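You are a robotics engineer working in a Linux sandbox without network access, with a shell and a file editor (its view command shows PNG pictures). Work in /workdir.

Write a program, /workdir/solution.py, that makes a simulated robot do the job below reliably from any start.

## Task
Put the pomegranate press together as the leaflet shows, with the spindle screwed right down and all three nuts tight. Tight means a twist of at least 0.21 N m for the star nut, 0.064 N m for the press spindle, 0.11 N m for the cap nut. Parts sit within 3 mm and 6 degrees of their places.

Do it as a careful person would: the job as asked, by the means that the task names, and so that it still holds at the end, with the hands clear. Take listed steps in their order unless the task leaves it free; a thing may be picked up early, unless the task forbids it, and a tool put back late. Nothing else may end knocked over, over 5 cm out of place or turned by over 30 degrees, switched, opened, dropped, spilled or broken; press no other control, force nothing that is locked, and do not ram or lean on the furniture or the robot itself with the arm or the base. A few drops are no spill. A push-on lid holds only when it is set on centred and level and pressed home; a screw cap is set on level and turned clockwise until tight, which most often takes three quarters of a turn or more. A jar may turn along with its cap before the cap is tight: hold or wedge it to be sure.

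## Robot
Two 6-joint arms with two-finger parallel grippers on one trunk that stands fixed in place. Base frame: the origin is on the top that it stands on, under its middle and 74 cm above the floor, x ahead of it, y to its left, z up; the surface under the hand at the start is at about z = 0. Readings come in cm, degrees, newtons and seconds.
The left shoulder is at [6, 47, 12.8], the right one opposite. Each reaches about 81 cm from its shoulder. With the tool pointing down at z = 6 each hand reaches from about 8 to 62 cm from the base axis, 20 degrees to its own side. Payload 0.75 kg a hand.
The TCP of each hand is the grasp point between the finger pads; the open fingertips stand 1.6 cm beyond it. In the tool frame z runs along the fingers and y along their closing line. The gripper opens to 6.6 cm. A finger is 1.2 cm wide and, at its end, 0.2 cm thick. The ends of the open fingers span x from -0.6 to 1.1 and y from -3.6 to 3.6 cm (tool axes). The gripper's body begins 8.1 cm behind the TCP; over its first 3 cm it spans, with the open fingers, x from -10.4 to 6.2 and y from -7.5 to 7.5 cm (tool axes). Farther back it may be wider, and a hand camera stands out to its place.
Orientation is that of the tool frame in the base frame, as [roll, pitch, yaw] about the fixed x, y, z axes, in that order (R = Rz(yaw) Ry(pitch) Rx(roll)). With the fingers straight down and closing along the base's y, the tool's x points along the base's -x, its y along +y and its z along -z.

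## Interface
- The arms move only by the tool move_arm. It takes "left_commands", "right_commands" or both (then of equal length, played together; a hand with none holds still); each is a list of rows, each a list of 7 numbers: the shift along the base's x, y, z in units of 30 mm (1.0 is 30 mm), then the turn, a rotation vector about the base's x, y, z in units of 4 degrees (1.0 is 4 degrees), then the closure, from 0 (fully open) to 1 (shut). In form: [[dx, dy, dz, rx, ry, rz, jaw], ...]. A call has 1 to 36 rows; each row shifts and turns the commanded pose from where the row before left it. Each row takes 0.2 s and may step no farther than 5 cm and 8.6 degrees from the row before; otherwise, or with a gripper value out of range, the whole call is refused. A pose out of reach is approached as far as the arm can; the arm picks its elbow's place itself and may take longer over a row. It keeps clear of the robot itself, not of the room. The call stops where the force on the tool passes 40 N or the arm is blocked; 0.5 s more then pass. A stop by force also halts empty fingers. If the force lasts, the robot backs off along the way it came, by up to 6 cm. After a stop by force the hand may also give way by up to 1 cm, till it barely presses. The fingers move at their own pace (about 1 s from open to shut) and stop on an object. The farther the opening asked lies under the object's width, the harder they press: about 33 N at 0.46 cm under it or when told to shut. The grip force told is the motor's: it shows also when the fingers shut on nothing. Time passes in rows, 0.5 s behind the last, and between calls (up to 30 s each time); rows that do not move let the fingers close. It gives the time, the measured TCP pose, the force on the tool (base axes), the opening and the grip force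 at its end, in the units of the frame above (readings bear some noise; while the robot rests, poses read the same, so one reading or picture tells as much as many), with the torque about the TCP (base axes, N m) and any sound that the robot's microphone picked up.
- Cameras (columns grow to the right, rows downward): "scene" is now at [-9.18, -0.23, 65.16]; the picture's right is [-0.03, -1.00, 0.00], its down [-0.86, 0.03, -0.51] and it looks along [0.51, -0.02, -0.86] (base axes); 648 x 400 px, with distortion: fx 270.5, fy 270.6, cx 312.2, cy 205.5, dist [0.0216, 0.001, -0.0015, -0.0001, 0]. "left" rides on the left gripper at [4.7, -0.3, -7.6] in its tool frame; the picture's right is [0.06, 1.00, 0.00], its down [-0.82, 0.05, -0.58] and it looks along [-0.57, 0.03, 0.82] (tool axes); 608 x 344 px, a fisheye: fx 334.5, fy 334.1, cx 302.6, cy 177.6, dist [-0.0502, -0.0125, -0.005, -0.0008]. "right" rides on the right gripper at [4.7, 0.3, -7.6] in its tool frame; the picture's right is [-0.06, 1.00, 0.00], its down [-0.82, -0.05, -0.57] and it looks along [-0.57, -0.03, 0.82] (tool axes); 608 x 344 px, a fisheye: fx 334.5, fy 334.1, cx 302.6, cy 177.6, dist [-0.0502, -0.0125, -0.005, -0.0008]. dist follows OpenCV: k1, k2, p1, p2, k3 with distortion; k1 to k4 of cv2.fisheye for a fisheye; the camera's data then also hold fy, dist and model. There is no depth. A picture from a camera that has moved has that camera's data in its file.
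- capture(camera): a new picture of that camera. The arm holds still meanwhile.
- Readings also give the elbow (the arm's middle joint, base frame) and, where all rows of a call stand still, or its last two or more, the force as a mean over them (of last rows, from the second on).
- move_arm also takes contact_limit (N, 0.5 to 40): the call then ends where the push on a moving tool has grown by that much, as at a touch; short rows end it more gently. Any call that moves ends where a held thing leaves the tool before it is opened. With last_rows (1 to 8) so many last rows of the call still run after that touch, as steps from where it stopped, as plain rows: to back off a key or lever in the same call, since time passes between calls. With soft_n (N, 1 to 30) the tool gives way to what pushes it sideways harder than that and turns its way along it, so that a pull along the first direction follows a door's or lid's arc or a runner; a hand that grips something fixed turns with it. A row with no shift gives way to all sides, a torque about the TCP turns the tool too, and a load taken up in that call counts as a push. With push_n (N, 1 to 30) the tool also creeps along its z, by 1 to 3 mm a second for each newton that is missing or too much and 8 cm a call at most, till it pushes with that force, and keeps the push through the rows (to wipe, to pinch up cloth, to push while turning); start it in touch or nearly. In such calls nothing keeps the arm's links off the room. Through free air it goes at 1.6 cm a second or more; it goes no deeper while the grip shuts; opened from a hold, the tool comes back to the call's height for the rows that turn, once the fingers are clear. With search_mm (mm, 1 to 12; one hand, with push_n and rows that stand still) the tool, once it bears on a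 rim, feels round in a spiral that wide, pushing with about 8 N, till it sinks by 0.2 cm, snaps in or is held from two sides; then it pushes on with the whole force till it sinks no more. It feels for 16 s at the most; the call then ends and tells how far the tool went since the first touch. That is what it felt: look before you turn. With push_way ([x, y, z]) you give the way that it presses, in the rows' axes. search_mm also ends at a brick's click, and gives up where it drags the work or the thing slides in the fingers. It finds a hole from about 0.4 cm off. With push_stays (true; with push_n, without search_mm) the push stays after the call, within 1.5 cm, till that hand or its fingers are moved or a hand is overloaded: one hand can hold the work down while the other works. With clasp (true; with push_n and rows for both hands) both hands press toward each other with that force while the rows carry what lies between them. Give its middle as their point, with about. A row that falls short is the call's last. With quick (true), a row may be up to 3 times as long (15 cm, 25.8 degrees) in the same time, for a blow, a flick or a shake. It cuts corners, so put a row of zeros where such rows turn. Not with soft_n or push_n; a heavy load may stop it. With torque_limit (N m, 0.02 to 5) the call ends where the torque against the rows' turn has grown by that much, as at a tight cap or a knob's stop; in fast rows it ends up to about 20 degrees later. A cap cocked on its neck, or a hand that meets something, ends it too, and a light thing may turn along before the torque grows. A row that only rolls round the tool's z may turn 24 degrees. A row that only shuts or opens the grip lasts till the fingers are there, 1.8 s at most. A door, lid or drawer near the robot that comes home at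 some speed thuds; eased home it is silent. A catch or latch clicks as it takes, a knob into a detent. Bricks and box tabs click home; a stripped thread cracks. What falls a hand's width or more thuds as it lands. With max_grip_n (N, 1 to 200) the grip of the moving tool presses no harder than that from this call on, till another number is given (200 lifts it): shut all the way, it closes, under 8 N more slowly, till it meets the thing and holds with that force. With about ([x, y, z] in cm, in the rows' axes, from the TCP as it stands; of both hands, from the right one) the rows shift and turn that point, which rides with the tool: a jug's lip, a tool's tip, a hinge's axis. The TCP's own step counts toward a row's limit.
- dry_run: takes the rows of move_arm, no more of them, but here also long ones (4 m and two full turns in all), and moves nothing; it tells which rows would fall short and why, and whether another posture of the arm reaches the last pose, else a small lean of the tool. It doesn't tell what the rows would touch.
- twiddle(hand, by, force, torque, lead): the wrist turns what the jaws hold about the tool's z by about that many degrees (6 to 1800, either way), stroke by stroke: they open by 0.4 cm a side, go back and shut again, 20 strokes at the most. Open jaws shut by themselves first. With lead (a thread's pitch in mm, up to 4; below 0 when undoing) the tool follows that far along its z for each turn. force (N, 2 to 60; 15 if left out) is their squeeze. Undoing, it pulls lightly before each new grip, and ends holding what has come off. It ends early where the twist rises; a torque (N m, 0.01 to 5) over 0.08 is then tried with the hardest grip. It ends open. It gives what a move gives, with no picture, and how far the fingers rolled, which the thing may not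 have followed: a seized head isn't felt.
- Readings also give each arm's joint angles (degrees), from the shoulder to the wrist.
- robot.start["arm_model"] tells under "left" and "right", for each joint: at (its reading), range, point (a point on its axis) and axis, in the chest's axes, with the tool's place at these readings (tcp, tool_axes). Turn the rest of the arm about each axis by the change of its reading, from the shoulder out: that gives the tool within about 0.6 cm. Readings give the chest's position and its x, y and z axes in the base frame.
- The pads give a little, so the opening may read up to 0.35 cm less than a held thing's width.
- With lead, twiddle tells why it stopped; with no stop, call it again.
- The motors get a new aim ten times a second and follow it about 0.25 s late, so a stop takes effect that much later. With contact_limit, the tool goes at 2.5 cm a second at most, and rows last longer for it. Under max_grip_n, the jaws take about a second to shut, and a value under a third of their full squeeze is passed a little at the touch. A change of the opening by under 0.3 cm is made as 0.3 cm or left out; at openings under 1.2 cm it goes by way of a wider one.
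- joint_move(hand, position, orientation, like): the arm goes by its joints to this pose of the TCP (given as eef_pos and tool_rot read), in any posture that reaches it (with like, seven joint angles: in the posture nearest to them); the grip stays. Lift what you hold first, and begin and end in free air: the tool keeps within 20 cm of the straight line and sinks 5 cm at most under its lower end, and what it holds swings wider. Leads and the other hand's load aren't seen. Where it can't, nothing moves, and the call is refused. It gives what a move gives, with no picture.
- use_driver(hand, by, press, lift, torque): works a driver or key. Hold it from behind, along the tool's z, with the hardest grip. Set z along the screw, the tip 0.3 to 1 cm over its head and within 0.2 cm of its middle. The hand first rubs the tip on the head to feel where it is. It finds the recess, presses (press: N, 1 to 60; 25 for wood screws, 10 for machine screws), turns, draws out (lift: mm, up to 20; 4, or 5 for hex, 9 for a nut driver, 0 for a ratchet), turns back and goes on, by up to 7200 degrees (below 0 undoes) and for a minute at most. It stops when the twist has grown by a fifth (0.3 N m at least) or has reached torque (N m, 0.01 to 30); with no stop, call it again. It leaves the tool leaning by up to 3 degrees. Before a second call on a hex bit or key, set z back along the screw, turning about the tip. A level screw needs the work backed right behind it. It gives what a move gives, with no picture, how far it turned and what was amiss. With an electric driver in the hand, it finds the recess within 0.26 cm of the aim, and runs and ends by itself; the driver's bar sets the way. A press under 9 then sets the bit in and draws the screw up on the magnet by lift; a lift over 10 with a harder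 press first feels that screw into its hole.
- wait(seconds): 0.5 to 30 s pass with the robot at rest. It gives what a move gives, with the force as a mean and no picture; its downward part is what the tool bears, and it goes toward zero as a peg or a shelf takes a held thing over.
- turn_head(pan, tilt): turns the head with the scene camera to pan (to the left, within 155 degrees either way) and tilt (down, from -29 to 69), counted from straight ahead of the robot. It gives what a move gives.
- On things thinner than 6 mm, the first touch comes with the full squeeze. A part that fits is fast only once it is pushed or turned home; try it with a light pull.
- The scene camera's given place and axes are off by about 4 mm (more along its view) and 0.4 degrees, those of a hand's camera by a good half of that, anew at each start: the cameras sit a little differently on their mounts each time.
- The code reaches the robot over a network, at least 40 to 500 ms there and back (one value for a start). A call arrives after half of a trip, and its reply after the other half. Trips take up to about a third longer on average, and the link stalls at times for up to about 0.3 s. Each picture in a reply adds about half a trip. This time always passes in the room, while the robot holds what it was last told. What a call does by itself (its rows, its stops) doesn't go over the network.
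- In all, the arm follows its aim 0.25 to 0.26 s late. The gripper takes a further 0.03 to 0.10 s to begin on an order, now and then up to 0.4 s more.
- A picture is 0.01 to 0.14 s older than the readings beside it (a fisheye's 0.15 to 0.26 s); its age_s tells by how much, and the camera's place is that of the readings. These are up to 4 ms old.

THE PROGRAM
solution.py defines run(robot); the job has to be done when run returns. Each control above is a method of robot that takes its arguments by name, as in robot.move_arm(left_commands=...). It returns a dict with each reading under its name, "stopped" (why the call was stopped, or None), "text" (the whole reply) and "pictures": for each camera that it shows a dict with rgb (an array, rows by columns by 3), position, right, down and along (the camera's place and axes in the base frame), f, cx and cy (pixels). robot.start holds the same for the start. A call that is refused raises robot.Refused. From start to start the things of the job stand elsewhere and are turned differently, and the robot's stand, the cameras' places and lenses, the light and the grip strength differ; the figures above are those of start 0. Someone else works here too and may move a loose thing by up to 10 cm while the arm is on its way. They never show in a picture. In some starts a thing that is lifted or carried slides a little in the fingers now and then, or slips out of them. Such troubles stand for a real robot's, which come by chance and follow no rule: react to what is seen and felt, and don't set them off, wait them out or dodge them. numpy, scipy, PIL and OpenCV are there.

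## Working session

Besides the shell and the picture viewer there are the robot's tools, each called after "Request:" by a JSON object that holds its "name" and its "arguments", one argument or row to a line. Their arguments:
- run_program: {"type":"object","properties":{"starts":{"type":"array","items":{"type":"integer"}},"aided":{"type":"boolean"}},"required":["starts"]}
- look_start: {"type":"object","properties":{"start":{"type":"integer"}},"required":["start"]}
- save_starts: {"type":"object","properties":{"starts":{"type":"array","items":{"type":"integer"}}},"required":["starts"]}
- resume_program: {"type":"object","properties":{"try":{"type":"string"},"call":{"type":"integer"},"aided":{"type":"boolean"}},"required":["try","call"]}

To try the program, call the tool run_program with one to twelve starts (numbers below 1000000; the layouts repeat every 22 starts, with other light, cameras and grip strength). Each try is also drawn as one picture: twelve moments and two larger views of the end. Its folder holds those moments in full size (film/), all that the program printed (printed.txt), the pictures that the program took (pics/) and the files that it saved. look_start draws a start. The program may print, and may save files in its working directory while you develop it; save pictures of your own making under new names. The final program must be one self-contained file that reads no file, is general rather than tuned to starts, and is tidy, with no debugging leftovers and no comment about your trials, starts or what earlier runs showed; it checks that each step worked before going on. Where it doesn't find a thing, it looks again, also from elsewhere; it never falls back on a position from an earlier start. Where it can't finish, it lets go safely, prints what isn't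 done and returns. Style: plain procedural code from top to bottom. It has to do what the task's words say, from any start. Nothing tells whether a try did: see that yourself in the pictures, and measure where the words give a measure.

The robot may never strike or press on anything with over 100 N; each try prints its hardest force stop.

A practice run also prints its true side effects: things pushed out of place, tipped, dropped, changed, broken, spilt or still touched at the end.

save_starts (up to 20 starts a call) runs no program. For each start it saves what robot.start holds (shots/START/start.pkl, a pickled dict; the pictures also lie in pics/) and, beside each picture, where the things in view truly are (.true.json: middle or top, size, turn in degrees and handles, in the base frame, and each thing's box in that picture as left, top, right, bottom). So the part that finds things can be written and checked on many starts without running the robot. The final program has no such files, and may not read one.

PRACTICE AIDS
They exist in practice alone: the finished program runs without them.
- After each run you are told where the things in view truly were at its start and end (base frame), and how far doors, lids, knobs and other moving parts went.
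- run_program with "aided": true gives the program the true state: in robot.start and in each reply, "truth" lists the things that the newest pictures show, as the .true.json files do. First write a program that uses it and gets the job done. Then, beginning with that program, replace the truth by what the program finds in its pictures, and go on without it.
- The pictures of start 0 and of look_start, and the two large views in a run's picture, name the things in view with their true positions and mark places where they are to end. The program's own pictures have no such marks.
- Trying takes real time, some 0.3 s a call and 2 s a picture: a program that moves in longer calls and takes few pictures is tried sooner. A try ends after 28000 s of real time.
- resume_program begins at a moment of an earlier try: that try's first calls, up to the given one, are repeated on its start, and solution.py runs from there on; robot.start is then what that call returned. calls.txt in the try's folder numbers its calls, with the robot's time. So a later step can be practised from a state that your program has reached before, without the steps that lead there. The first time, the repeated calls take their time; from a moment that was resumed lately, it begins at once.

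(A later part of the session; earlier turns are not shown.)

```bash
cd /workdir && cat src/l_move.py src/m_run.py
```

```text
from k_put import *
# ---------------------------------------------------------------- moving things on the table


def free_places(job, things, places, margin):
    """Those of the places (moves of the things) that keep this far from all else, with the room that is left."""
    others = [other for other in job.things.values() if other.seen and not any(other is thing for thing in things)
              and not any(other is arm.load for arm in job.arms.values())]
    posts = np.array(ROBOT_POSTS + job.clutter + [post for other in others for post in posts_of(other)])
    own = np.array([post for thing in things for post in posts_of(thing)])
    found = []
    for move in places:
        xy = apply(move, own[:, :3] * (1, 1, 0))[:, :2]
        gap = (norm(xy[:, None] - posts[:, :2]) - posts[:, 2] - own[:, 2:3]).min()
        gap = min(gap, (xy[:, 1] - own[:, 2]).min() - job.edge)
        if gap > margin:
            found.append((gap, move))
    return found


def table_places(job, thing, arms):
    """Free places on the table for the part, those that suit these arms best first."""
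    rest = LOOKS[thing.kind].rest if thing.lying else np.eye(4)
    model = frame(rest, shape=thing.shape)
    turns = range(0, 360, 30) if thing.lying or is_keyed(thing) else (0,)
    moves = [flat(x, y, 0, turn) for x in np.arange(10, 46, 1.5) for y in np.arange(-48, 19, 1.5) for turn in turns]
    strain = lambda T: max(abs(norm((T[:3, 3] - SHOULDER[arm.side])[:2]) - 36) - 3 * (arm.side == "left") for arm in arms)
    thing.seen = False
    places = free_places(job, [model], [move for move in moves if strain(move) < 30], 1.0)
    thing.seen = True
    places = [move @ rest for gap, move in sorted(places, key=lambda place: strain(place[1]) - 2.5 * min(place[0], 4))]
    return places[:12] + places[12:300:7]


def put_choice(job, arm, thing, grasp, place):
    """The best way to stand the part at a place with this grasp: (ease, the part's pose)."""
    room = surroundings(job, arm, [thing], thing.spec.opening, load=False)
    poses = [place @ spin(turn) for turn in range(0, 360, 360 if is_keyed(thing) else 15 if thing.lying else 30)]
    return best_of([(ease(arm, room, [raised(T @ grasp, h) for h in (0, 3, 7)]), T) for T in poses])


def choose_handover(job, giver, thing):
    """A pose for the giver to take the part, and a place on the table from which the right arm can put it on."""
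    spec, taker = thing.spec, job.arms["right"]
    leans = (90, -90, 70, -70, 110, -110, 130, -130, 50, -50) if thing.lying else (0, 10, 20, -10, 30, -20, 40, -30)
    picks = [(*best_of(pick_choices(job, giver, thing, grasp_pose(spec, grip, lean))), rank)
             for rank, lean in enumerate(leans) for grip in spec.grips]
    picks = sorted([(score * 0.9 ** rank, T) for score, T, rank in picks if score > 0], key=lambda pick: -pick[0])[:12]
    choices = []
    for place in table_places(job, thing, [giver, taker]) if picks else []:
        ways = [(min(score, put), T, there) for score, T in picks
                for put, there in [put_choice(job, giver, thing, inv(thing.T) @ T, place)]]
        score, T, there = best_of(ways)
        if score > 0:
            choices.append((min(score, choose_grasp(job, taker, thing, there)[0]), (T, there)))
            if choices[-1][0] > 2.2 - 0.05 * len(choices):
                break
    return best_of(choices)


def set_down(job, arm, place):
    """Stands the held part on the table at this pose and lets go of it."""
    thing = arm.load
    travel(job, arm, raised(place @ inv(in_hand(arm)), 4))
    measure_held(job, arm, hand_view(job, arm), 0.6)
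    goal = place @ inv(in_hand(arm))
    settle(job, arm, raised(goal, 1.2), tolerance=0.3)
    slide(job, arm, raised(goal, -0.35), 0.3, free=False)
    relax(job, arm)
    thing.T, thing.parent, arm.load = shifted(place, (world(thing) - place)[:3, 3] * (1, 1, 0)), None, None
    set_gap(job, arm, thing.spec.opening)
    rise(job, arm, 3)


def base_strain(T):
    """By how much a base at T is too far off for the right arm to screw its parts on."""
    away = norm(apply(T, [(RODS[0], 0, 0), (RODS[1], 0, 0), (0, 0, 0)])[:, :2] - SHOULDER["right"][:2])
    return (away - (51.5, 51.5, 48.5)).max()


def choose_drag(job, arm):
    """A pose for the tool on a rod, and a move that brings the base within easy reach."""
    base = job.things["base"]
    centre, spec = pose(base.T[:3, 3]), PARTS["tube"]
    moves = [centre @ flat(x, y, 0, turn) @ inv(centre) for x, y, _ in lattice((-10, 4), (-10, 4), (0, 0), 1) for turn in range(-20, 21, 10)]
    moves = [move for move in moves if base_strain(move @ base.T) < -0.7]
    cost = lambda move: norm(apply(move, base.T[:3, 3]) - base.T[:3, 3]) + abs(yaw_of(move)) / 4
    moves = sorted(free_places(job, with_parts(job, base), moves, 0.0), key=lambda place: cost(place[1]) - 2 * min(place[0], 2.5))
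    room, far = surroundings(job, arm, gap=2.6), surroundings(job, arm, with_parts(job, base), 2.6)
    rod = min(RODS, key=lambda x: norm(apply(base.T, (x, 0, 0)) - SHOULDER[arm.side]))
    for _, move in moves[:5]:
        poses = [(base.T @ grasp_pose(spec, (rod, 0, z, azimuth), lean), z)
                 for z, lean in ((9.5, 35), (9.5, -35), (11, 20), (13, 0)) for azimuth in range(0, 360, 15)]
        pull = unit(apply(move, apply(base.T, (rod, 0, 0))) - apply(base.T, (rod, 0, 0)))
        choices = [(min(ease(arm, room, [raised(T, h) for h in (0, 4, 22 - z)]), ease(arm, far, [move @ T])), T, z) for T, z in poses]
        _, T = best_of([(score + abs(T[:3, 1] @ pull) - 0.2 * z, T) for score, T, z in choices if score > 0])
        if T is not None:
            return T, move
    raise Trouble("the base can't be brought within reach")


def draw_base_near(job, arm):
    """Slides the base by one of its rods where it stands too far off."""
    base = job.things["base"]
    for _ in range(3):
        if base_strain(base.T) < 0:
            return
        T, move = choose_drag(job, arm)
        grasp = inv(base.T) @ T
        set_gap(job, arm, 2.6)
        travel(job, arm, raised(T, 22 - T[2, 3]))
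        measure_holder(job, arm, hand_view(job, arm), base, 0.7)
        T = base.T @ grasp
        slide(job, arm, T, 0.6)
        settle(job, arm, T, tolerance=0.15)
        set_gap(job, arm, 0)
        slide(job, arm, move @ T, 0.2)
        set_gap(job, arm, 2.6)
        base.T = hand_pose(arm) @ inv(grasp)
        rise(job, arm, 22 - T[2, 3])
        print('  dragged', as_six(move @ T @ inv(grasp))[[0, 1, 5]], end=' ')  #DBG
        match = follow_base(job, hand_view(job, arm), 2.5, range(-20, 21, 4))
        print(round(match, 2), as_six(base.T)[[0, 1, 5]], base_strain(base.T))  #DBG
        if match < 0.25:
            raise Trouble("the base is not where it was drawn")
from l_move import *
# ---------------------------------------------------------------- the job

STEPS = ["cup", "catcher", "pan", "disc", "basket", "plunger", "tube 1", "tube 2", "bar", "washer 1", "washer 2",
         "star 1", "star 2", "spindle", "grip", "cap"]


def new_thing(name):
    kind = name.split()[0]
    thing = frame(flat(WALL, 0), shape=SHAPES[kind])
    vars(thing).update(name=name, kind=kind, number=int(name.endswith("2")), seen=False, racked=kind in ("tube", "washer"),
                       not_at=[], failed=[], done=False)
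    return thing


def new_job(robot):
    return Record(robot=robot, reply=robot.start, arms={side: new_arm(robot.start, side) for side in SHOULDER},
                  things={name: new_thing(name) for name in ["base", "leaflet", "rack"] + STEPS},
                  clutter=[(35, 0, 70, ROD_TOP)], head_shift=np.zeros(3), edge=0.0)


def look_round(job):
    """Takes both arms out of the way and finds what is on the table."""
    for arm in job.arms.values():
        park(job, arm)
    for pan in (-30, 20, 0):
        if pan == 0 or not all(job.things[kind].seen for kind in LARGE):
            view = head_view(job, pan)
            survey(job, view)
    print('  survey', job.scores, [name for name, thing in job.things.items() if not thing.seen])  #DBG
    return view


def get_ready(job):
    """Finds everything, and calibrates the right arm and the head's camera on the base."""
    base, right = job.things["base"], job.arms["right"]
    for arm in job.arms.values():
        if not arm.aim_known:
            regain_aim(job, arm)
        park(job, arm)
    view = head_view(job)
    survey(job, view)
    if not all(job.things[kind].seen for kind in ("base", "leaflet", "rack")):
        view = look_round(job)
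    if not base.seen:
        raise Trouble("the base is not to be seen")
    print('  survey', job.scores, [name for name, thing in job.things.items() if not thing.seen])  #DBG
    calibrate_mount(job, right)
    before = base.T
    calibrate_arm(job, right, base, 7)
    shift = (base.T - before)[:3, 3] * (1, 1, 0)
    if norm(shift) < 2.5:
        job.head_shift += shift
        for other in [view.camera] + [thing for thing in job.things.values() if thing is not base and thing.seen]:
            other.T = shifted(other.T, shift)
    sweep(job, [job.things[name] for name in STEPS], 5)
    map_clutter(job, view)


def find(job, thing):
    """Looks for a part that has not been seen yet, or was not where it had been."""
    if thing.kind != "spindle":
        look_round(job)
    sweep(job, [thing], 20)
    if not thing.seen:
        thing.not_at.clear()
        raise Trouble(f"the {thing.name} is not to be found")
    look_round(job)


def fetch(job, thing):
    """Gets the part into the right hand, if need be by way of a better place on the table."""
    right, left = job.arms["right"], job.arms["left"]
    if not thing.seen:
        find(job, thing)
    set_goal(job, thing)
    job.clutter = [post for post in job.clutter if norm(post[:2] - middle_of(thing.shape, thing.T)[:2]) > 5]
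    score, T = choose_grasp(job, right, thing)
    print('  grasp', round(score, 2))  #DBG
    if score < 0.6:
        park(job, right)
        giver = left if thing.T[1, 3] > -10 else right
        if not giver.calibrated:
            calibrate_mount(job, giver)
            calibrate_arm(job, giver, thing, 5)
        better, way = choose_handover(job, giver, thing)
        print('  handover', giver.side, round(better, 2), way and way[1][:2, 3])  #DBG
        if better > max(score, 0):
            take(job, giver, thing, way[0])
            set_down(job, giver, way[1])
            park(job, left)
            score, T = choose_grasp(job, right, thing)
    if score <= 0:
        raise Trouble(f"the {thing.name} can't be taken")
    take(job, right, thing, T)


def fit_part(job, thing):
    arm = job.arms["right"]
    if thing.name == "tube 1":
        draw_base_near(job, arm)
    fetch(job, thing)
    if thing.holder is not job.things["base"]:
        put_on(job, arm)
        thing.T, thing.parent = world(thing), None
        mark(job, 'stood')  #DBG
        fetch(job, thing)
    if thing.spec.torque:
        screw_on(job, arm)
    elif thing.kind == "grip":
        key_on(job, arm)
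    else:
        put_on(job, arm)
    thing.done = True


def free_hands(job):
    """Stands whatever is still held on the table, and takes the hands away."""
    for arm in job.arms.values():
        if arm.load is not None:
            rise(job, arm, 3)
            for place in table_places(job, arm.load, [arm]):
                score, place = put_choice(job, arm, arm.load, inv(in_hand(arm)), place)
                if score > 1:
                    set_down(job, arm, place)
                    break
        elif arm.jaw == 1:
            set_gap(job, arm, min(arm.gap + 1.2, FULL_GAP))
        park(job, arm)


def keep_trying(job, step, *arguments):
    """Does a step, and after trouble begins it afresh. False if it does not work."""
    for attempt in range(6):
        try:
            if attempt:
                free_hands(job)
                look_round(job)
            step(job, *arguments)
            return True
        except Trouble as trouble:
            print(f"Trouble: {trouble}.")
    return False


def run(robot):
    job = new_job(robot)
    if keep_trying(job, get_ready):
        mark(job, 'ready')  #DBG
        for name in STEPS:
            if not keep_trying(job, fit_part, job.things[name]):
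                break
            mark(job, name)  #DBG
    keep_trying(job, free_hands)
    left_over = [name for name in STEPS if not job.things[name].done]
    print("Not fitted: " + ", ".join(left_over) + "." if left_over else "The press is put together.")
```

```bash
cd /workdir && cat src/a_geo.py src/b_solid.py src/c_arm.py src/d_fit.py
```

```text
import itertools
from types import SimpleNamespace as Record

import cv2
import numpy as np
from scipy.ndimage import binary_fill_holes, maximum_filter
from scipy.optimize import least_squares, linear_sum_assignment
from scipy.spatial import ConvexHull
from scipy.spatial.transform import Rotation

# ---------------------------------------------------------------- poses (cm, degrees, 4 x 4 matrices)

UP = np.array([0.0, 0.0, 1.0])


def norm(v):
    return np.linalg.norm(v, axis=-1)


def unit(v):
    v = np.asarray(v, float)
    return v / np.maximum(norm(v), 1e-9)[..., None]


def rot(vector):
    return Rotation.from_rotvec(vector, degrees=True).as_matrix()


def rotvec(R):
    return Rotation.from_matrix(R[:3, :3]).as_rotvec(degrees=True)


def pose(p=(0, 0, 0), R=None):
    T = np.eye(4)
    T[:3, 3] = p
    if R is not None:
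        T[:3, :3] = R
    return T


def spin(degrees):
    c, s = np.cos(np.radians(degrees)), np.sin(np.radians(degrees))
    return np.array([[c, -s, 0, 0], [s, c, 0, 0], [0, 0, 1, 0], [0, 0, 0, 1.0]])


def flat(x, y, z=0.0, yaw=0.0):
    return pose((x, y, z)) @ spin(yaw)


def inv(T):
    return pose(-T[:3, :3].T @ T[:3, 3], T[:3, :3].T)


def apply(T, points):
    return np.asarray(points, float) @ T[:3, :3].T + T[:3, 3]


def shifted(T, by):
    return pose(T[:3, 3] + by, T[:3, :3])


def raised(T, height):
    return shifted(T, UP * height)


def as_six(T):
    return np.r_[T[:3, 3], rotvec(T)]


def from_six(six):
    return pose(six[:3], rot(six[3:]))


def bearing(v):
    return float(np.degrees(np.arctan2(v[1], v[0])))


def yaw_of(T):
    return bearing(T[:3, 0])


def tilt_of(T):
    return float(np.degrees(np.arccos(np.clip(T[2, 2], -1, 1))))


def wrap(degrees, period=360.0):
    return (degrees + period / 2) % period - period / 2


def circle(radius, count, at=(0, 0)):
    a = np.arange(count) * 2 * np.pi / count
    return np.c_[np.cos(a), np.sin(a)] * np.reshape(radius, (-1, 1)) + at


# ---------------------------------------------------------------- cameras


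def lens_of(picture):
    return Record(f=np.array([picture["f"], picture.get("fy", picture["f"])]),
                  c=np.array([picture["cx"], picture["cy"]]), dist=np.asarray(picture["dist"], float),
                  fisheye=picture["model"] == "fisheye", size=np.array(picture["rgb"].shape[1::-1]))


def camera_pose(picture):
    axes = np.array([picture["right"], picture["down"], picture["along"]], float).T
    return pose(picture["position"], Rotation.from_matrix(axes).as_matrix())


def project(lens, points):
    """Pixels of points given in the camera's own axes."""
    x, y, z = points[..., 0], points[..., 1], points[..., 2]
    k = lens.dist
    if lens.fisheye:
        r = np.maximum(np.hypot(x, y), 1e-9)
        a = np.minimum(np.arctan2(r, z), 1.35)
        a2 = a * a
        s = a * (1 + a2 * (k[0] + a2 * (k[1] + a2 * (k[2] + a2 * k[3])))) / r
        return np.stack([x * s, y * s], -1) * lens.f + lens.c
    z = np.maximum(z, 1e-3)
    x, y = np.clip(x / z, -3, 3), np.clip(y / z, -3, 3)
    r2 = x * x + y * y
    s = 1 + r2 * (k[0] + r2 * (k[1] + r2 * k[4]))
    return np.stack([x * s + 2 * k[2] * x * y + k[3] * (r2 + 2 * x * x),
                     y * s + k[2] * (r2 + 2 * y * y) + 2 * k[3] * x * y], -1) * lens.f + lens.c


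def pixel_rays(lens, pixels):
    """Unit rays through pixels, in the camera's own axes."""
    K = np.array([[lens.f[0], 0, lens.c[0]], [0, lens.f[1], lens.c[1]], [0, 0, 1]])
    pixels = np.asarray(pixels, float).reshape(-1, 1, 2)
    undistort = cv2.fisheye.undistortPoints if lens.fisheye else cv2.undistortPoints
    xy = undistort(pixels, K, lens.dist).reshape(-1, 2)
    return unit(np.c_[xy, np.ones(len(xy))])


def in_picture(lens, pixels, margin=3):
    inside = np.all((pixels > margin) & (pixels < lens.size - 1 - margin), axis=-1)
    if lens.fisheye:
        inside &= norm(pixels - lens.c) < 0.94 * lens.f[0]
    return inside


def sample(image, pixels):
    flat_pixels = pixels.reshape(-1, 2).astype(np.float32)
    count = len(flat_pixels)
    grid = np.resize(flat_pixels, (count // 1024 + 1, 1024, 2))
    values = cv2.remap(image, grid, None, cv2.INTER_LINEAR, borderMode=cv2.BORDER_REPLICATE)
    return values.reshape((-1,) + image.shape[2:])[:count].reshape(pixels.shape[:-1] + image.shape[2:])
from a_geo import *
# ---------------------------------------------------------------- shapes: edges to look for and solids that hide them


def new_shape():
    return Record(points=np.zeros((0, 3)), tangents=np.zeros((0, 3)), curves=np.zeros(0, int),
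                  sides=[], skins=np.zeros((0, 6)), hulls=[], corners=np.zeros((0, 3)))


def add_curve(shape, points, tangents):
    shape.curves = np.r_[shape.curves, np.full(len(points), shape.curves.max(initial=-1) + 1)]
    shape.points = np.r_[shape.points, points]
    shape.tangents = np.r_[shape.tangents, unit(tangents)]


def add_ring(shape, radius, z, at=(0, 0), count=48):
    xy = circle(1.0, count)
    add_curve(shape, np.c_[xy * radius + at, np.full(count, z)], np.c_[-xy[:, 1], xy[:, 0], np.zeros(count)])


def add_line(shape, a, b, count=8):
    a, b = np.asarray(a, float), np.asarray(b, float)
    t = (np.arange(count)[:, None] + 1) / (count + 1)
    add_curve(shape, a + (b - a) * t, np.tile(b - a, (count, 1)))


def add_loop(shape, outline, z):
    along = np.roll(outline, -1, 0) - np.roll(outline, 1, 0)
    add_curve(shape, np.c_[outline, np.full(len(outline), z)], np.c_[along, np.zeros(len(outline))])


def add_side(shape, r0, z0, r1, z1, at=(0, 0), count=8):
    """A round wall, which shows as two outlines that depend on where it is seen from."""
    shape.sides.append((at[0], at[1], r0, z0, r1, z1, count))


def add_lathe(shape, profile, at=(0, 0)):
    skins = [(at[0], at[1], *a, *b) for a, b in zip(profile, profile[1:])]
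    shape.skins = np.r_[shape.skins, skins]
    shape.corners = np.vstack([shape.corners] + [np.c_[circle(r, 12, at), np.full(12, z)] for r, z in profile])


def add_hull(shape, corners):
    corners = np.asarray(corners, float)
    shape.hulls.append(np.unique(ConvexHull(corners).equations.round(5), axis=0))
    shape.corners = np.r_[shape.corners, corners]


def box(x, y, z):
    return np.array([(a, b, c) for a in x for b in y for c in z], float)


def add_block(shape, x, y, z, counts=(8, 8), foot=False):
    """A box with the edges of its top, and of its foot if asked."""
    add_hull(shape, box(x, y, z))
    for height in z[::-1] if foot else z[1:]:
        for k in (0, 1):
            if counts[0]:
                add_line(shape, (x[0], y[k], height), (x[1], y[k], height), counts[0])
            if counts[1]:
                add_line(shape, (x[k], y[0], height), (x[k], y[1], height), counts[1])


def edges_seen_from(shape, eye):
    """Points, tangents and curve numbers of the shape's edges and outlines, in its own axes."""
    points, tangents, curves = [shape.points], [shape.tangents], [shape.curves]
    for k, (cx, cy, r0, z0, r1, z1, count) in enumerate(shape.sides):
        away = eye[:2] - (cx, cy)
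        reach = r0 + (r1 - r0) * (eye[2] - z0) / (z1 - z0)
        ratio = reach / max(norm(away), 1e-6)
        half = np.arccos(np.clip(ratio, -1, 1))
        t = (np.arange(count)[:, None] + 0.5) / count
        for sign in (-1, 1):
            a = np.arctan2(away[1], away[0]) + sign * half
            low = np.array([cx + r0 * np.cos(a), cy + r0 * np.sin(a), z0])
            high = np.array([cx + r1 * np.cos(a), cy + r1 * np.sin(a), z1])
            points.append(low + (high - low) * t)
            tangents.append(np.tile(unit(high - low) * (abs(ratio) < 0.9), (count, 1)))
            curves.append(np.full(count, 100 + 2 * k + (sign > 0)))
    return np.vstack(points), np.vstack(tangents), np.concatenate(curves)


def first_hit(shape, eye, rays):
    """How far along each ray (in lengths of that ray) the shape is first met; inf where it is missed."""
    hit = np.full(len(rays), np.inf)
    if not len(shape.corners):
        return hit
    middle = (shape.corners.max(0) + shape.corners.min(0)) / 2
    near = norm(np.cross(unit(rays), middle - eye)) < norm(shape.corners - middle).max() + 0.1
    d = rays[near]
    if not len(d):
        return hit
    best = np.full(len(d), np.inf)
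    with np.errstate(divide="ignore", invalid="ignore"):
        if len(shape.skins):
            cx, cy, r0, z0, r1, z1 = shape.skins.T
            level = np.abs(z1 - z0) < 1e-4
            ox, oy, dx, dy, dz = eye[0] - cx, eye[1] - cy, d[:, :1], d[:, 1:2], d[:, 2:]
            t = (z0 - eye[2]) / dz
            r = np.hypot(ox + t * dx, oy + t * dy)
            met = level & (t > 0) & ((r - r0) * (r - r1) <= 0)
            best = np.where(met, t, np.inf).min(1)
            slope = np.where(level, 0, (r1 - r0) / (z1 - z0))
            re = r0 + slope * (eye[2] - z0)
            a = dx * dx + dy * dy - (slope * dz) ** 2
            b = ox * dx + oy * dy - re * slope * dz
            root = np.sqrt(b * b - a * (ox * ox + oy * oy - re * re))
            for t in ((-b - root) / a, (-b + root) / a):
                z = eye[2] + t * dz
                met = ~level & (t > 0) & ((z - z0) * (z - z1) <= 0)
                best = np.minimum(best, np.where(met, t, np.inf).min(1))
        for planes in shape.hulls:
            rate = d @ planes[:, :3].T
            t = -(planes[:, :3] @ eye + planes[:, 3]) / rate
            enter = np.where(rate < 0, t, -np.inf).max(1)
            leave = np.where(rate >= 0, t, np.inf).min(1)
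            best = np.minimum(best, np.where((enter < leave) & (enter > 0), enter, np.inf))
    hit[near] = best
    return hit
from a_geo import *
# ---------------------------------------------------------------- arm geometry

UPPER_ARM, FOREARM, WRIST_TO_TCP, CRANK = 30.594, 30.0, 19.97, 11.25
SHOULDER = {"left": np.array([6.0, 47.0, 12.8]), "right": np.array([6.0, -47.0, 12.8])}
JOINT_LOW = np.array([-165.0, -98, 5, -120, 6, -170])
JOINT_HIGH = np.array([165.0, 66, 172, 120, 123.5, 170])
JOINT_MIDDLE = np.array([0.0, 0, 90, 0, 85, 0])


def nod(degrees):
    c, s = np.cos(np.radians(degrees)), np.sin(np.radians(degrees))
    return np.array([[c, 0, s, 0], [0, 1, 0, 0], [-s, 0, c, 0], [0, 0, 0, 1.0]])


def arm_links(side, q):
    """Frames of the upper arm, the forearm and the tool."""
    upper = pose(SHOULDER[side]) @ spin(q[0]) @ nod(q[1] + CRANK)
    fore = upper @ pose(UP * UPPER_ARM) @ nod(q[2] - CRANK)
    return upper, fore, fore @ pose(UP * FOREARM) @ spin(q[3]) @ nod(q[4]) @ spin(q[5]) @ pose(UP * WRIST_TO_TCP)


def forward(side, q):
    return arm_links(side, q)[2]


def inverse(side, T):
    """Joint angles with the elbow up, or None where the wrist does not reach."""
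    wrist = T[:3, 3] - T[:3, 2] * WRIST_TO_TCP - SHOULDER[side]
    cosine = (wrist @ wrist - UPPER_ARM ** 2 - FOREARM ** 2) / (2 * UPPER_ARM * FOREARM)
    if abs(cosine) > 1:
        return None
    bend = np.arccos(cosine)
    rise = np.arctan2(norm(wrist[:2]), wrist[2]) - np.arctan2(FOREARM * np.sin(bend), UPPER_ARM + FOREARM * cosine)
    waist, rise, bend = bearing(wrist), np.degrees(rise), np.degrees(bend)
    M = (spin(waist) @ nod(rise + bend)).T @ T
    return np.array([waist, rise - CRANK, bend + CRANK, bearing(M[:2, 2]), tilt_of(M), bearing((-M[2, 0], M[2, 1]))])


def within_limits(q, margin=0.0):
    return q is not None and bool(np.all(q > JOINT_LOW + margin) and np.all(q < JOINT_HIGH - margin))


def true_pose(arm, q):
    """Where the tool really is at these motor angles."""
    return forward(arm.side, q + arm.errors[:6] + arm.errors[6:] * (q - JOINT_MIDDLE) / 100)


def hand_pose(arm):
    return true_pose(arm, arm.q)


def motor_angles(arm, T):
    q = inverse(arm.side, T)
    if q is None:
        return None
    return JOINT_MIDDLE + (q - arm.errors[:6] - JOINT_MIDDLE) / (1 + arm.errors[6:] / 100)


def tool_pose(point, azimuth, lean=0.0):
    """Fingers down, camera facing the azimuth; a lean swings the fingertips that way."""
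    return flat(*point, azimuth) @ nod(180 - lean)


def read_pose(reply, side):
    return pose(reply[side + "_eef_pos"], Rotation.from_euler("xyz", reply[side + "_tool_rot"], degrees=True).as_matrix())
from b_solid import *
# ---------------------------------------------------------------- fitting shapes to pictures

GAMMA = 2.2


def frame(T, sigma=(0, 0, 0, 0, 0, 0), parent=None, shape=None):
    """A rigid frame on its parent. A fit may move it by about sigma (cm and degrees, in its own axes)."""
    return Record(T=T.copy(), prior=T.copy(), sigma=np.array(sigma, float), parent=parent, shape=shape,
                  covariance=None)


def world(f):
    return f.T if f.parent is None else world(f.parent) @ f.T


def chain(f):
    return [] if f is None else [f] + chain(f.parent)


def make_view(picture, camera):
    """A picture prepared for edge search, taken from the frame camera."""
    rgb = picture["rgb"].astype(np.float32)
    light = cv2.GaussianBlur((rgb + 6) ** GAMMA, (0, 0), 0.7)
    return Record(lens=lens_of(picture), rgb=rgb, light=light, camera=camera, blockers=[], mask=None)


def pixels_of(view, points):
    return project(view.lens, apply(inv(world(view.camera)), points))


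def unhidden(view, points, solids, slack=0.07):
    eye = world(view.camera)[:3, 3]
    rays = points - eye
    free = np.ones(len(points), bool)
    limit = 1 - slack / norm(rays)
    for solid in solids:
        back = inv(world(solid))
        free &= first_hit(solid.shape, apply(back, eye), rays @ back[:3, :3].T) > limit
    return free


def visible_edges(view, body, solids):
    """The edges of a body that this view shows: own points, pixels and normals in the picture."""
    T = world(body)
    points, tangents, curves = edges_seen_from(body.shape, apply(inv(T), world(view.camera)[:3, 3]))
    placed = apply(T, points)
    pixels = pixels_of(view, placed)
    along = pixels_of(view, placed + 0.01 * tangents @ T[:3, :3].T) - pixels
    scale = view.lens.f[0] / norm(placed - world(view.camera)[:3, 3])
    keep = in_picture(view.lens, pixels) & (norm(along) > 0.0015 * scale)
    if view.mask is not None:
        keep &= sample(view.mask, pixels) < 0.05
    index = np.flatnonzero(keep)
    index = index[unhidden(view, placed[index], solids + view.blockers)]
    return Record(view=view, body=body, index=index, points=points[index], pixels=pixels[index],
                  normals=unit(along[index])[:, ::-1] * (1, -1), curves=curves[index], total=len(points))


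def edge_profiles(edges, reach):
    """Strength of the change in colour across each edge, at half-pixel steps along its normal."""
    steps = np.arange(-reach - 1, reach + 1.01, 0.5)
    n = edges.normals[:, None, None]
    grid = (edges.pixels[:, None, None] + n * steps[:, None, None]
            + n[..., ::-1] * (1, -1) * np.array([-1.2, 0, 1.2])[:, None])
    light = sample(edges.view.light, grid).mean(2)
    level = cv2.GaussianBlur(light, (41, 1), 7)[:, 1:-2] if reach > 4 else light.mean(1, keepdims=True)
    strength = norm((light[:, 3:] - light[:, :-3]) * level ** (0.5 / GAMMA - 1)) * 3.3 / GAMMA
    if edges.view.mask is not None:
        strength *= sample(edges.view.mask, grid[:, 1:-2, 1]) < 0.3
    return steps[:-3] + 0.75, strength


def find_edges(edges, reach):
    """Keeps the three best places along each normal where the picture has an edge."""
    steps, s = edge_profiles(edges, reach)
    left, mid, right = s[:, :-2], s[:, 1:-1], s[:, 2:]
    peaks = np.where((mid > left) & (mid >= right), mid, 0)
    order = np.argsort(-peaks * np.exp(-0.5 * (steps[1:-1] / reach) ** 2), axis=1)[:, :3]
    offset = steps[1:-1] + 0.25 * (right - left) / np.maximum(2 * mid - left - right, 1e-3)
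    edges.offsets = np.take_along_axis(offset, order, 1)
    strength = np.take_along_axis(peaks, order, 1)
    edges.trust = np.clip((strength - 1.5) / (strength + 7.0), 0, 1)


def edge_errors(edges, tolerance):
    """Distance of each model edge from the picture's edges (pixels), its weight and its gradient."""
    placed = apply(world(edges.body), edges.points)
    probes = pixels_of(edges.view, placed + 0.01 * np.r_[np.zeros((1, 3)), np.eye(3)][:, None])
    across = ((probes - edges.pixels) * edges.normals).sum(-1)
    errors = across[0][:, None] - edges.offsets
    weights = edges.trust / (1 + (errors / tolerance) ** 2) ** 2
    best = weights.argmax(1)[:, None]
    return (placed, np.take_along_axis(errors, best, 1)[:, 0], np.take_along_axis(weights, best, 1)[:, 0],
            (across[1:] - across[0]).T / 0.01)


def edge_jacobian(edges, placed, gradient, free):
    J = np.zeros((len(placed), 6 * len(free)))
    for k, f in enumerate(free):
        sign = any(f is g for g in chain(edges.body)) - any(f is g for g in chain(edges.view.camera))
        if sign:
            T = world(f)
            J[:, 6 * k:6 * k + 3] = sign * gradient @ T[:3, :3]
            J[:, 6 * k + 3:6 * k + 6] = sign * np.radians(np.cross(placed - T[:3, 3], gradient) @ T[:3, :3])
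    return J


def fit(sights, reaches=(8, 4, 2.5, 2)):
    """Moves the free frames until the bodies' edges lie on the pictures' edges.

    sights is a list of (view, bodies to match, other solids that may hide them).
    """
    free = []
    for view, bodies, _ in sights:
        for f in chain(view.camera) + [g for body in bodies for g in chain(body)]:
            if f.sigma.any() and not any(f is g for g in free):
                free.append(f)
    sigma = np.maximum(np.concatenate([f.sigma for f in free]), 1e-5)
    for reach in reaches:
        found = [visible_edges(view, body, bodies + others) for view, bodies, others in sights for body in bodies]
        found = [edges for edges in found if len(edges.index)]
        for edges in found:
            find_edges(edges, reach)
        for tolerance in reach * np.array([0.7, 0.5, 0.4]):
            H = np.diag(sigma ** -2.0)
            pull = H @ np.concatenate([as_six(inv(f.prior) @ f.T) for f in free])
            for edges in found:
                placed, errors, weights, gradient = edge_errors(edges, tolerance)
                J = edge_jacobian(edges, placed, gradient, free)
                weighted = J.T * weights / tolerance ** 2
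                H += weighted @ J
                pull += weighted @ errors
            for f, step in zip(free, np.linalg.solve(H, -pull).reshape(-1, 6)):
                f.T = f.T @ from_six(step)
    covariance = np.linalg.inv(H)
    for k, f in enumerate(free):
        f.covariance = covariance[6 * k:6 * k + 6, 6 * k:6 * k + 6]


def agreement(view, bodies, solids):
    """How well the bodies' visible edges lie on edges of the picture, from 0 to 1."""
    weights = [np.zeros(3)]
    for body in bodies:
        edges = visible_edges(view, body, bodies + solids)
        if len(edges.index):
            find_edges(edges, 2)
            weights.append(edge_errors(edges, 1.5)[2])
    return float(np.concatenate(weights).mean())
```

```bash
cd /workdir && cat src/e_parts.py src/f_room.py
```

```text
from b_solid import *
# ---------------------------------------------------------------- the parts of the press (cm, each standing on z = 0)

RODS, ROD_TOP, THREAD_END = (-6.8, 6.8), 19.0, 17.3
CUP_RING = (0.0, -8.4)
PEGS, RIDGES = (-10.5, -5.5), (5.3, 9.9)
RACK_PLACES = {"tube": [(x, 0, 0.8) for x in PEGS], "washer": [(x, 0, 1.57) for x in RIDGES], "spindle": [(0, 0, 0.8)]}
LEAFLET = np.array([15.2, 21.25, 26.3])


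def rounded(corners, radius, bend=4, between=10):
    corners = np.array(corners, float)
    arcs = []
    for before, corner, after in zip(np.roll(corners, 1, 0), corners, np.roll(corners, -1, 0)):
        u, v = unit(before - corner), unit(after - corner)
        half = np.arccos(u @ v) / 2
        centre = corner + unit(u + v) * radius / np.sin(half)
        ends = corner + np.array([u, v]) * radius / np.tan(half) - centre
        arcs.append(centre + unit(np.linspace(*ends, bend)) * radius)
    return np.vstack([np.r_[a, np.linspace(a[-1], b[0], between + 2)[1:-1]] for a, b in zip(arcs, arcs[1:] + arcs[:1])])


def lobed(inner, outer, lobes, count):
    wave = (1 - np.cos(lobes * np.arange(count) * 2 * np.pi / count)) / 2
    return circle(inner + (outer - inner) * wave, count)


def turned(profile, rings, sides=()):
    """A round part from its profile, its sharp rims (radius, z, points) and its walls (r0, z0, r1, z1, points)."""
    shape = new_shape()
    add_lathe(shape, profile)
    for radius, z, count in rings:
        add_ring(shape, radius, z, count=count)
    for *wall, count in sides:
        add_side(shape, *wall, count=count)
    shape.posts = [(0, 0, max(r for r, _ in profile), max(z for _, z in profile))]
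    return shape


def base_shape():
    shape = turned([(3.4, 1.4), (2.5, 2.2), (2.5, 5.2), (3.2, 6.1), (3.2, 6.2), (0, 6.2)], [(3.2, 6.2, 48)])
    outline = rounded([(8.96, 5.1), (-8.96, 5.1), (-8.96, -3.98), (-3.58, -11.91), (3.58, -11.91), (8.96, -3.98)], 2.0)
    add_hull(shape, [(*xy, z) for xy in outline * 0.985 for z in (0, 1.28)])
    add_loop(shape, outline, 1.345)
    add_ring(shape, 2.6, 1.7, CUP_RING)
    shape.posts += [(0, -7.5, 5, 1.7)] + [(x, y, 5, 1.4) for x in (-4.6, 4.6) for y in (-3, 1.2)]
    for x in RODS:
        add_lathe(shape, [(1.3, 1.4), (1, 2.4), (1, 6.2), (0.39, 6.2), (0.39, 18.8), (0.27, ROD_TOP), (0, ROD_TOP)], (x, 0))
        add_ring(shape, 1, 6.21, (x, 0), 20)
        add_ring(shape, 0.27, ROD_TOP, (x, 0), 10)
        add_side(shape, 1, 2.7, 1, 6, (x, 0), 6)
        add_side(shape, 0.395, 6.5, 0.395, 17.2, (x, 0), 24)
        add_side(shape, 0.4, 17.5, 0.4, 18.7, (x, 0), 6)
        shape.posts += [(x, 0, 1, 6.2), (x, 0, 0.4, ROD_TOP)]
    return shape


def pan_shape():
    shape = turned([(0, 0), (4.68, 0), (4.68, 1.6), (4.44, 1.6), (4.42, 0.42), (0.28, 0.42), (0.28, 1.25), (0, 1.25)],
                   [(4.68, 1.6, 64), (4.44, 1.6, 64), (4.32, 0.42, 48), (4.68, 0, 48), (0.18, 1.28, 8)],
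                   [(4.68, 0, 4.68, 1.6, 4), (0.28, 0.42, 0.28, 1.1, 3)])
    for x in RODS:
        side = np.sign(x)
        add_block(shape, (4.55 * side, 8.2 * side), (-1.28, 1.28), (0, 0.42), (10, 8))
        add_ring(shape, 0.47, 0.42, (x, 0), 20)
        add_block(shape, (0.53 * side, 0.74 * side), (-4.7, -7.75), (0, 1.16), (0, 10))
        shape.posts.append((x, 0, 1.7, 0.45))
    shape.posts += [(0, -5.5, 1, 1.2), (0, -7, 1, 1.2)]
    return shape


def bar_shape():
    shape = new_shape()
    add_block(shape, (-8.2, 8.2), (-1.6, 1.6), (0, 1.8), (30, 6), foot=True)
    for x, radius in ((RODS[0], 0.475), (0, 0.68), (RODS[1], 0.475)):
        add_ring(shape, radius, 1.8, (x, 0), 20)
    shape.posts = [(x, 0, 1.8, 1.8) for x in np.linspace(-6.8, 6.8, 9)]
    return shape


def rack_shape():
    shape = turned([(1.29, 0.8), (1.29, 3), (0.62, 3), (0.62, 0.8)], [(1.29, 3, 32), (0.62, 3, 20), (1.29, 0.8, 24)],
                   [(1.29, 0.8, 1.29, 3, 5)])
    add_block(shape, (-12.48, 11.48), (-2.99, 2.99), (0, 0.78), (36, 10), foot=True)
    for x in RIDGES:
        add_block(shape, (x - 0.36, x + 0.36), (-2.48, 2.48), (0.78, 1.57), (2, 10))
        shape.posts += [(x, y, 0.4, 1.6) for y in np.linspace(-2.2, 2.2, 7)]
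    shape.posts += [(x, 0, 0.5, 3.6) for x in PEGS]
    shape.posts += [(x, y, 1.6, 0.5) for x in np.linspace(-11, 10, 12) for y in (-1.5, 1.5)]
    return shape


def star_shape():
    shape = turned([(0.89, 0), (0.89, 0.7), (1.27, 0.7), (1.27, 1.59), (1.0, 1.72), (0, 1.8)], [(0.89, 0, 20)])
    for z in (0.7, 1.59):
        add_loop(shape, lobed(1.3, 1.6, 6, 48), z)
    for angle in (30, 90, 150):
        add_hull(shape, apply(spin(angle), box((-1.52, 1.52), (-0.2, 0.2), (0.7, 1.57))))
    shape.posts = [(0, 0, 1.6, 1.8)]
    return shape


def square_edges(shape, half, z, count):
    corners = [(half, half, z), (-half, half, z), (-half, -half, z), (half, -half, z)]
    for a, b in zip(corners, corners[1:] + corners[:1]):
        add_line(shape, a, b, count)


def grip_shape():
    shape = turned([(2.6, 0), (2.69, 0.16), (2.69, 0.96), (2.56, 1.2), (0, 1.2)], [])
    for z in (0.16, 0.96):
        add_loop(shape, lobed(2.88, 2.715, 12, 96), z)
    square_edges(shape, 0.4, 1.2, 8)
    shape.posts = [(0, 0, 2.88, 1.2)]
    return shape


def spindle_shape():
    shape = turned([(0, 0), (0.33, 0), (0.56, 0.7), (0.56, 4), (1.31, 4), (1.31, 5.94), (0.3, 6), (0.3, 8.1), (0, 8.2)],
                   [(0.33, 0, 10), (1.31, 4, 32), (1.31, 5.94, 32), (0.2, 8.2, 14)],
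                   [(0.33, 0, 0.52, 0.7, 3), (0.56, 0.8, 0.56, 4, 10), (1.31, 4, 1.31, 5.94, 8), (0.3, 7.2, 0.3, 8, 5)])
    add_hull(shape, box((-0.38, 0.38), (-0.38, 0.38), (6, 7.2)))
    for z in (6, 7.2):
        square_edges(shape, 0.38, z, 3)
    for x, y, _ in box((-0.38, 0.38), (-0.38, 0.38), (0,)):
        add_line(shape, (x, y, 6), (x, y, 7.2), 5)
    shape.posts = [(0, 0, 1.3, 6), (0, 0, 0.5, 8.2)]
    return shape


def leaflet_shape():
    """The leaflet leans back from its lower edge."""
    shape = new_shape()
    corners = [(0, -LEAFLET[1], 0), (0, LEAFLET[1], 0), LEAFLET, LEAFLET * (1, -1, 1)]
    add_hull(shape, corners + [LEAFLET * (1, 1, 0), LEAFLET * (1, -1, 0)])
    for a, b in zip(corners, corners[1:] + corners[:1]):
        add_line(shape, a, b, 25)
    shape.posts = [(x, y, 3, 0.5) for x in (3, 8, 13) for y in np.linspace(-18.5, 18.5, 11)]
    return shape


SHAPES = {
    "leaflet": leaflet_shape(),
    "base": base_shape(),
    "rack": rack_shape(),
    "cup": turned([(0, 0), (2.36, 0), (2.36, 4), (2.1, 4), (2.05, 0.38), (0, 0.38)],
                  [(2.36, 4, 48), (2.1, 4, 48), (2.36, 0.05, 48), (2.0, 0.38, 32)], [(2.36, 0.3, 2.36, 3.7, 8)]),
    "catcher": turned([(0, 0), (1.7, 0), (1.9, 1.8), (2.71, 1.8), (2.71, 2), (1.82, 2), (1.52, 0.28), (0, 0.28)],
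                      [(2.71, 2, 48), (1.82, 2, 48), (1.52, 0.28, 32)]),
    "pan": pan_shape(),
    "disc": turned([(0, 0), (2.72, 0), (2.72, 1.0), (2.6, 1.2), (0, 1.2)], [(2.72, 1.1, 64), (0.31, 1.2, 20), (2.7, 0, 32)]),
    "basket": turned([(3.07, 0), (3.07, 5.5), (2.84, 5.5), (2.84, 0)],
                     [(3.07, 5.5, 64), (2.84, 5.5, 64), (3.07, 0, 48), (2.84, 0, 48)], [(3.07, 0.3, 3.07, 5.2, 12)]),
    "plunger": turned([(0, 0), (2.72, 0), (2.72, 0.45), (0.8, 0.45), (0.8, 5.8), (0, 5.8)],
                      [(2.72, 0, 48), (2.72, 0.45, 48), (0.8, 5.8, 24)], [(0.8, 0.45, 0.8, 5.8, 12)]),
    "tube": turned([(0.8, 0), (0.8, 9.1), (0.47, 9.1)], [(0.8, 9.1, 28), (0.47, 9.1, 18), (0.8, 0, 20)],
                   [(0.8, 0, 0.8, 9.1, 20)]),
    "bar": bar_shape(),
    "washer": turned([(0.44, 0), (0.8, 0), (0.8, 0.18), (0.44, 0.18)], [(0.8, 0.18, 28), (0.44, 0.18, 18), (0.8, 0, 28)]),
    "star": star_shape(),
    "spindle": spindle_shape(),
    "grip": grip_shape(),
    "cap": turned([(1.1, 0), (1.1, 1.3), (0.6, 1.65), (0, 1.8)], [(1.1, 0, 32), (1.1, 1.3, 32)], [(1.1, 0, 1.1, 1.3, 4)]),
}
ROUND = ("cup", "catcher", "disc", "basket", "plunger", "tube", "washer", "cap")
SHAPES["plunger"].posts = [(0, 0, 2.75, 0.5), (0, 0, 0.8, 5.8)]
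from c_arm import *
from d_fit import *
from e_parts import *
# ---------------------------------------------------------------- keeping clear of things

ROBOT_POSTS = [(0, 0, 6.5, 4), (-2, 0, 5, 70), (6, 47, 11.3, 15), (6, -47, 11.3, 15), (6, 47, 8, 18), (6, -47, 8, 18),
               (-8, 47, 10, 8), (-8, -47, 10, 8)]
WALL = 74.0
CRUISE = 8.0


def lattice(x, y, z, step):
    axes = [np.linspace(a, b, int(np.ceil(abs(b - a) / step)) + 1) for a, b in (x, y, z)]
    return np.stack(np.meshgrid(*axes), -1).reshape(-1, 3)


def balls(points, radius):
    """Rows of x, y, z, the reach sideways and the reach downward."""
    return np.c_[points, np.full((len(points), 2), radius)]


HAND_BODY = np.vstack([balls(lattice((-2, 2), (-6.5, 6.5), (-10.5, -9.1), 1.7), 1.1),
                       balls(lattice((-9, -3), (-1, 1), (-14, -10.9), 2.0), 1.5),
                       balls(lattice((3.6, 5.4), (-0.5, 0.5), (-9, -7.4), 1.0), 1.1),
                       balls(lattice((0, 0), (0, 0), (-21, -13), 2.7), 4.0)])
FINGER = balls(np.vstack([lattice((0.02 - 0.36 * back, 0.95 + 0.2 * back), (0.12, 0.12 + 0.43 * min(back, 7)),
                                  (1.55 - back, 1.55 - back), 0.5 + 0.15 * back)
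                          for back in (0, 0.6, 1.3, 2.1, 3, 4, 5.2, 6.5, 8)]), 0.15)


def hand_balls(gap):
    finger = FINGER + (0, gap / 2, 0, 0, 0)
    return np.vstack([HAND_BODY, finger, finger * (1, -1, 1, 1, 1)])


def link_balls(side, q):
    upper, fore, _ = arm_links(side, q)
    return balls(np.r_[apply(upper, np.outer([12, 18, 24, 30.6], UP)), apply(fore, np.outer([6, 12, 18, 24, 30], UP))], 3.6)


def posts_of(thing):
    """Upright cylinders (x, y, radius, top) that enclose the thing."""
    T = world(thing)
    if tilt_of(T) < 20:
        return [(*apply(T, (x, y, top))[:2], radius, T[2, 3] + top) for x, y, radius, top in thing.shape.posts]
    return [(px, py, radius, pz + radius) for x, y, radius, top in thing.shape.posts
            for px, py, pz in apply(T, np.linspace((x, y, 0.3), (x, y, top - 0.3), 6))]


def with_parts(job, holder):
    return [holder] + [thing for thing in job.things.values() if thing.parent is holder]


def in_hand(arm):
    return inv(arm.hand.T) @ world(arm.load)


def load_balls(arm):
    shape, held = arm.load.shape, in_hand(arm)
    if tilt_of(world(arm.load)) > 20:
        return balls(apply(held, shape.corners), 0.3)
    return np.array([(*apply(held, (x, y, 0)), radius, 0.1) for x, y, radius, _ in shape.posts])


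def surroundings(job, arm, ignore=(), gap=None, load=True):
    """What the arm has to keep clear of, and the hand with whatever it carries."""
    carried = [other.load for other in job.arms.values()]
    posts = ROBOT_POSTS + [post for thing in job.things.values() if thing.seen
                           and not any(thing is other for other in [*ignore, *carried]) for post in posts_of(thing)]
    other = job.arms["left" if arm.side == "right" else "right"]
    hand = hand_balls(arm.gap if gap is None else gap)
    if load and arm.load is not None:
        hand = np.r_[hand, load_balls(arm)]
    return Record(posts=np.array(posts + job.clutter), leaflet=job.things["leaflet"], hand=hand, side=arm.side,
                  other=np.r_[link_balls(other.side, other.q), balls(apply(hand_pose(other), np.outer([-2, -9, -16], UP)), 8)])


def clearance(room, T, floor=-9.0):
    """The least distance between the arm, with its tool at T, and its surroundings or a floor at this height."""
    q = inverse(room.side, T)
    if q is None:
        return -9.0
    moving = np.r_[np.c_[apply(T, room.hand[:, :3]), room.hand[:, 3:]], link_balls(room.side, q)[4:]]
    x, y, z, radius, drop = moving.T
    low = z - drop
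    posts = room.posts[room.posts[:, 3] > low.min() - 6]
    posts = posts[norm(posts[:, :2] - T[:2, 3]) - posts[:, 2] < norm(moving[:, :2] - T[:2, 3]).max() + 8]
    gaps = np.maximum(np.hypot(x[:, None] - posts[:, 0], y[:, None] - posts[:, 1]) - posts[:, 2] - radius[:, None],
                      low[:, None] - posts[:, 3])
    deep, aside, _ = apply(inv(room.leaflet.T), moving[:, :3]).T
    leaflet = np.max([0.5 * z - 0.866 * deep, np.abs(aside) - LEAFLET[1], z - LEAFLET[2]], axis=0) - radius
    coarse = moving[radius > 1]
    arms = norm(coarse[:, None, :3] - room.other[:, :3]) - coarse[:, 3:4] - room.other[:, 3] - 2
    return float(min(gaps.min(initial=10.0), leaflet.min(), (WALL - x - radius).min(), low.min() - floor,
                     low[drop > 1].min() - 0.5, arms.min()))


def joint_path(a, b):
    steps = max(np.abs(b - a) / (3, 3, 3, 6, 5, 6.5))
    return list(np.linspace(a, b, int(np.ceil(steps)) + 1)[1:])


def line_path(arm, start, goal, step=1.0):
    """Motor angles along a straight line of the tool, or None where the arm can't follow it."""
    turn = rotvec(goal @ inv(start))
    count = max(1, int(np.ceil(max(norm(goal[:3, 3] - start[:3, 3]) / step, norm(turn) / 4))))
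    path = [motor_angles(arm, pose(start[:3, 3] + (goal - start)[:3, 3] * t, rot(turn * t) @ start[:3, :3]))
            for t in np.arange(1, count + 1) / count]
    if any(q is None for q in path) or not within_limits(path[-1]) or np.abs(np.diff(path, axis=0)).max(initial=0) > 40:
        return None
    return path


def is_free(arm, room, path, margin):
    order = sorted(range(len(path)), key=lambda k: k % 4)
    return all(clearance(room, true_pose(arm, path[k]), CRUISE - margin) > margin for k in order)


def ways_out(arm, room, T, margin):
    """Short paths from T up into free air, each a list of motor angles that begins at T."""
    first = motor_angles(arm, T)
    inward = unit((SHOULDER[arm.side] - T[:3, 3]) * (1, 1, 0))
    ways = [[first]] if is_free(arm, room, [first], margin) else []
    usual = [(0, direction) for direction in (UP, -T[:3, 2], unit(UP + 0.5 * inward), unit(UP + 1.5 * inward))]
    for lift, direction in usual + [(lift, unit((*xy, 1.2))) for lift in (3, 9) for xy in circle(1, 6)]:
        if lift and len(ways) > 2:
            break
        way, least, kept = [first], clearance(room, T), -6
        for distance in np.arange(1.5, 27, 1.5):
            step = shifted(T, UP * min(distance, lift) + direction * max(distance - lift, 0))
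            q = motor_angles(arm, step)
            room_left = clearance(room, step) if within_limits(q, -1.5) else -9
            if room_left < min(margin, least - 0.15):
                break
            way, least = way + [q], max(least, room_left)
            if distance >= kept + 6 and is_free(arm, room, [q], margin):
                ways.append(way)
                kept = distance
    return sorted(ways, key=len)


def plan(arm, room, goal, margin=1.8):
    """Motor angles that take the tool to the goal without touching anything, or None."""
    if not within_limits(motor_angles(arm, goal)):
        return None
    outs, ins = ways_out(arm, room, hand_pose(arm), margin), ways_out(arm, room, goal, margin)
    pairs = sorted(((a, b) for a in outs for b in ins), key=lambda pair: len(pair[0]) + len(pair[1]))
    for out, back in pairs[:30] + pairs[30::3]:
        middle = joint_path(out[-1], back[-1])
        if is_free(arm, room, middle, margin):
            return out[1:] + middle + back[-2::-1]
    for out, back in pairs[::-7][:8]:
        for shoulder, elbow, pitch in ((-15, 85, 105), (-30, 90, 100), (0, 70, 90)):
            high = [np.array([q[0], shoulder, elbow, 0, pitch, q[5]]) for q in (out[-1], back[-1])]
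            middle = joint_path(out[-1], high[0]) + joint_path(*high) + joint_path(high[1], back[-1])
            if is_free(arm, room, middle, margin):
                return out[1:] + middle + back[-2::-1]
    return None
```

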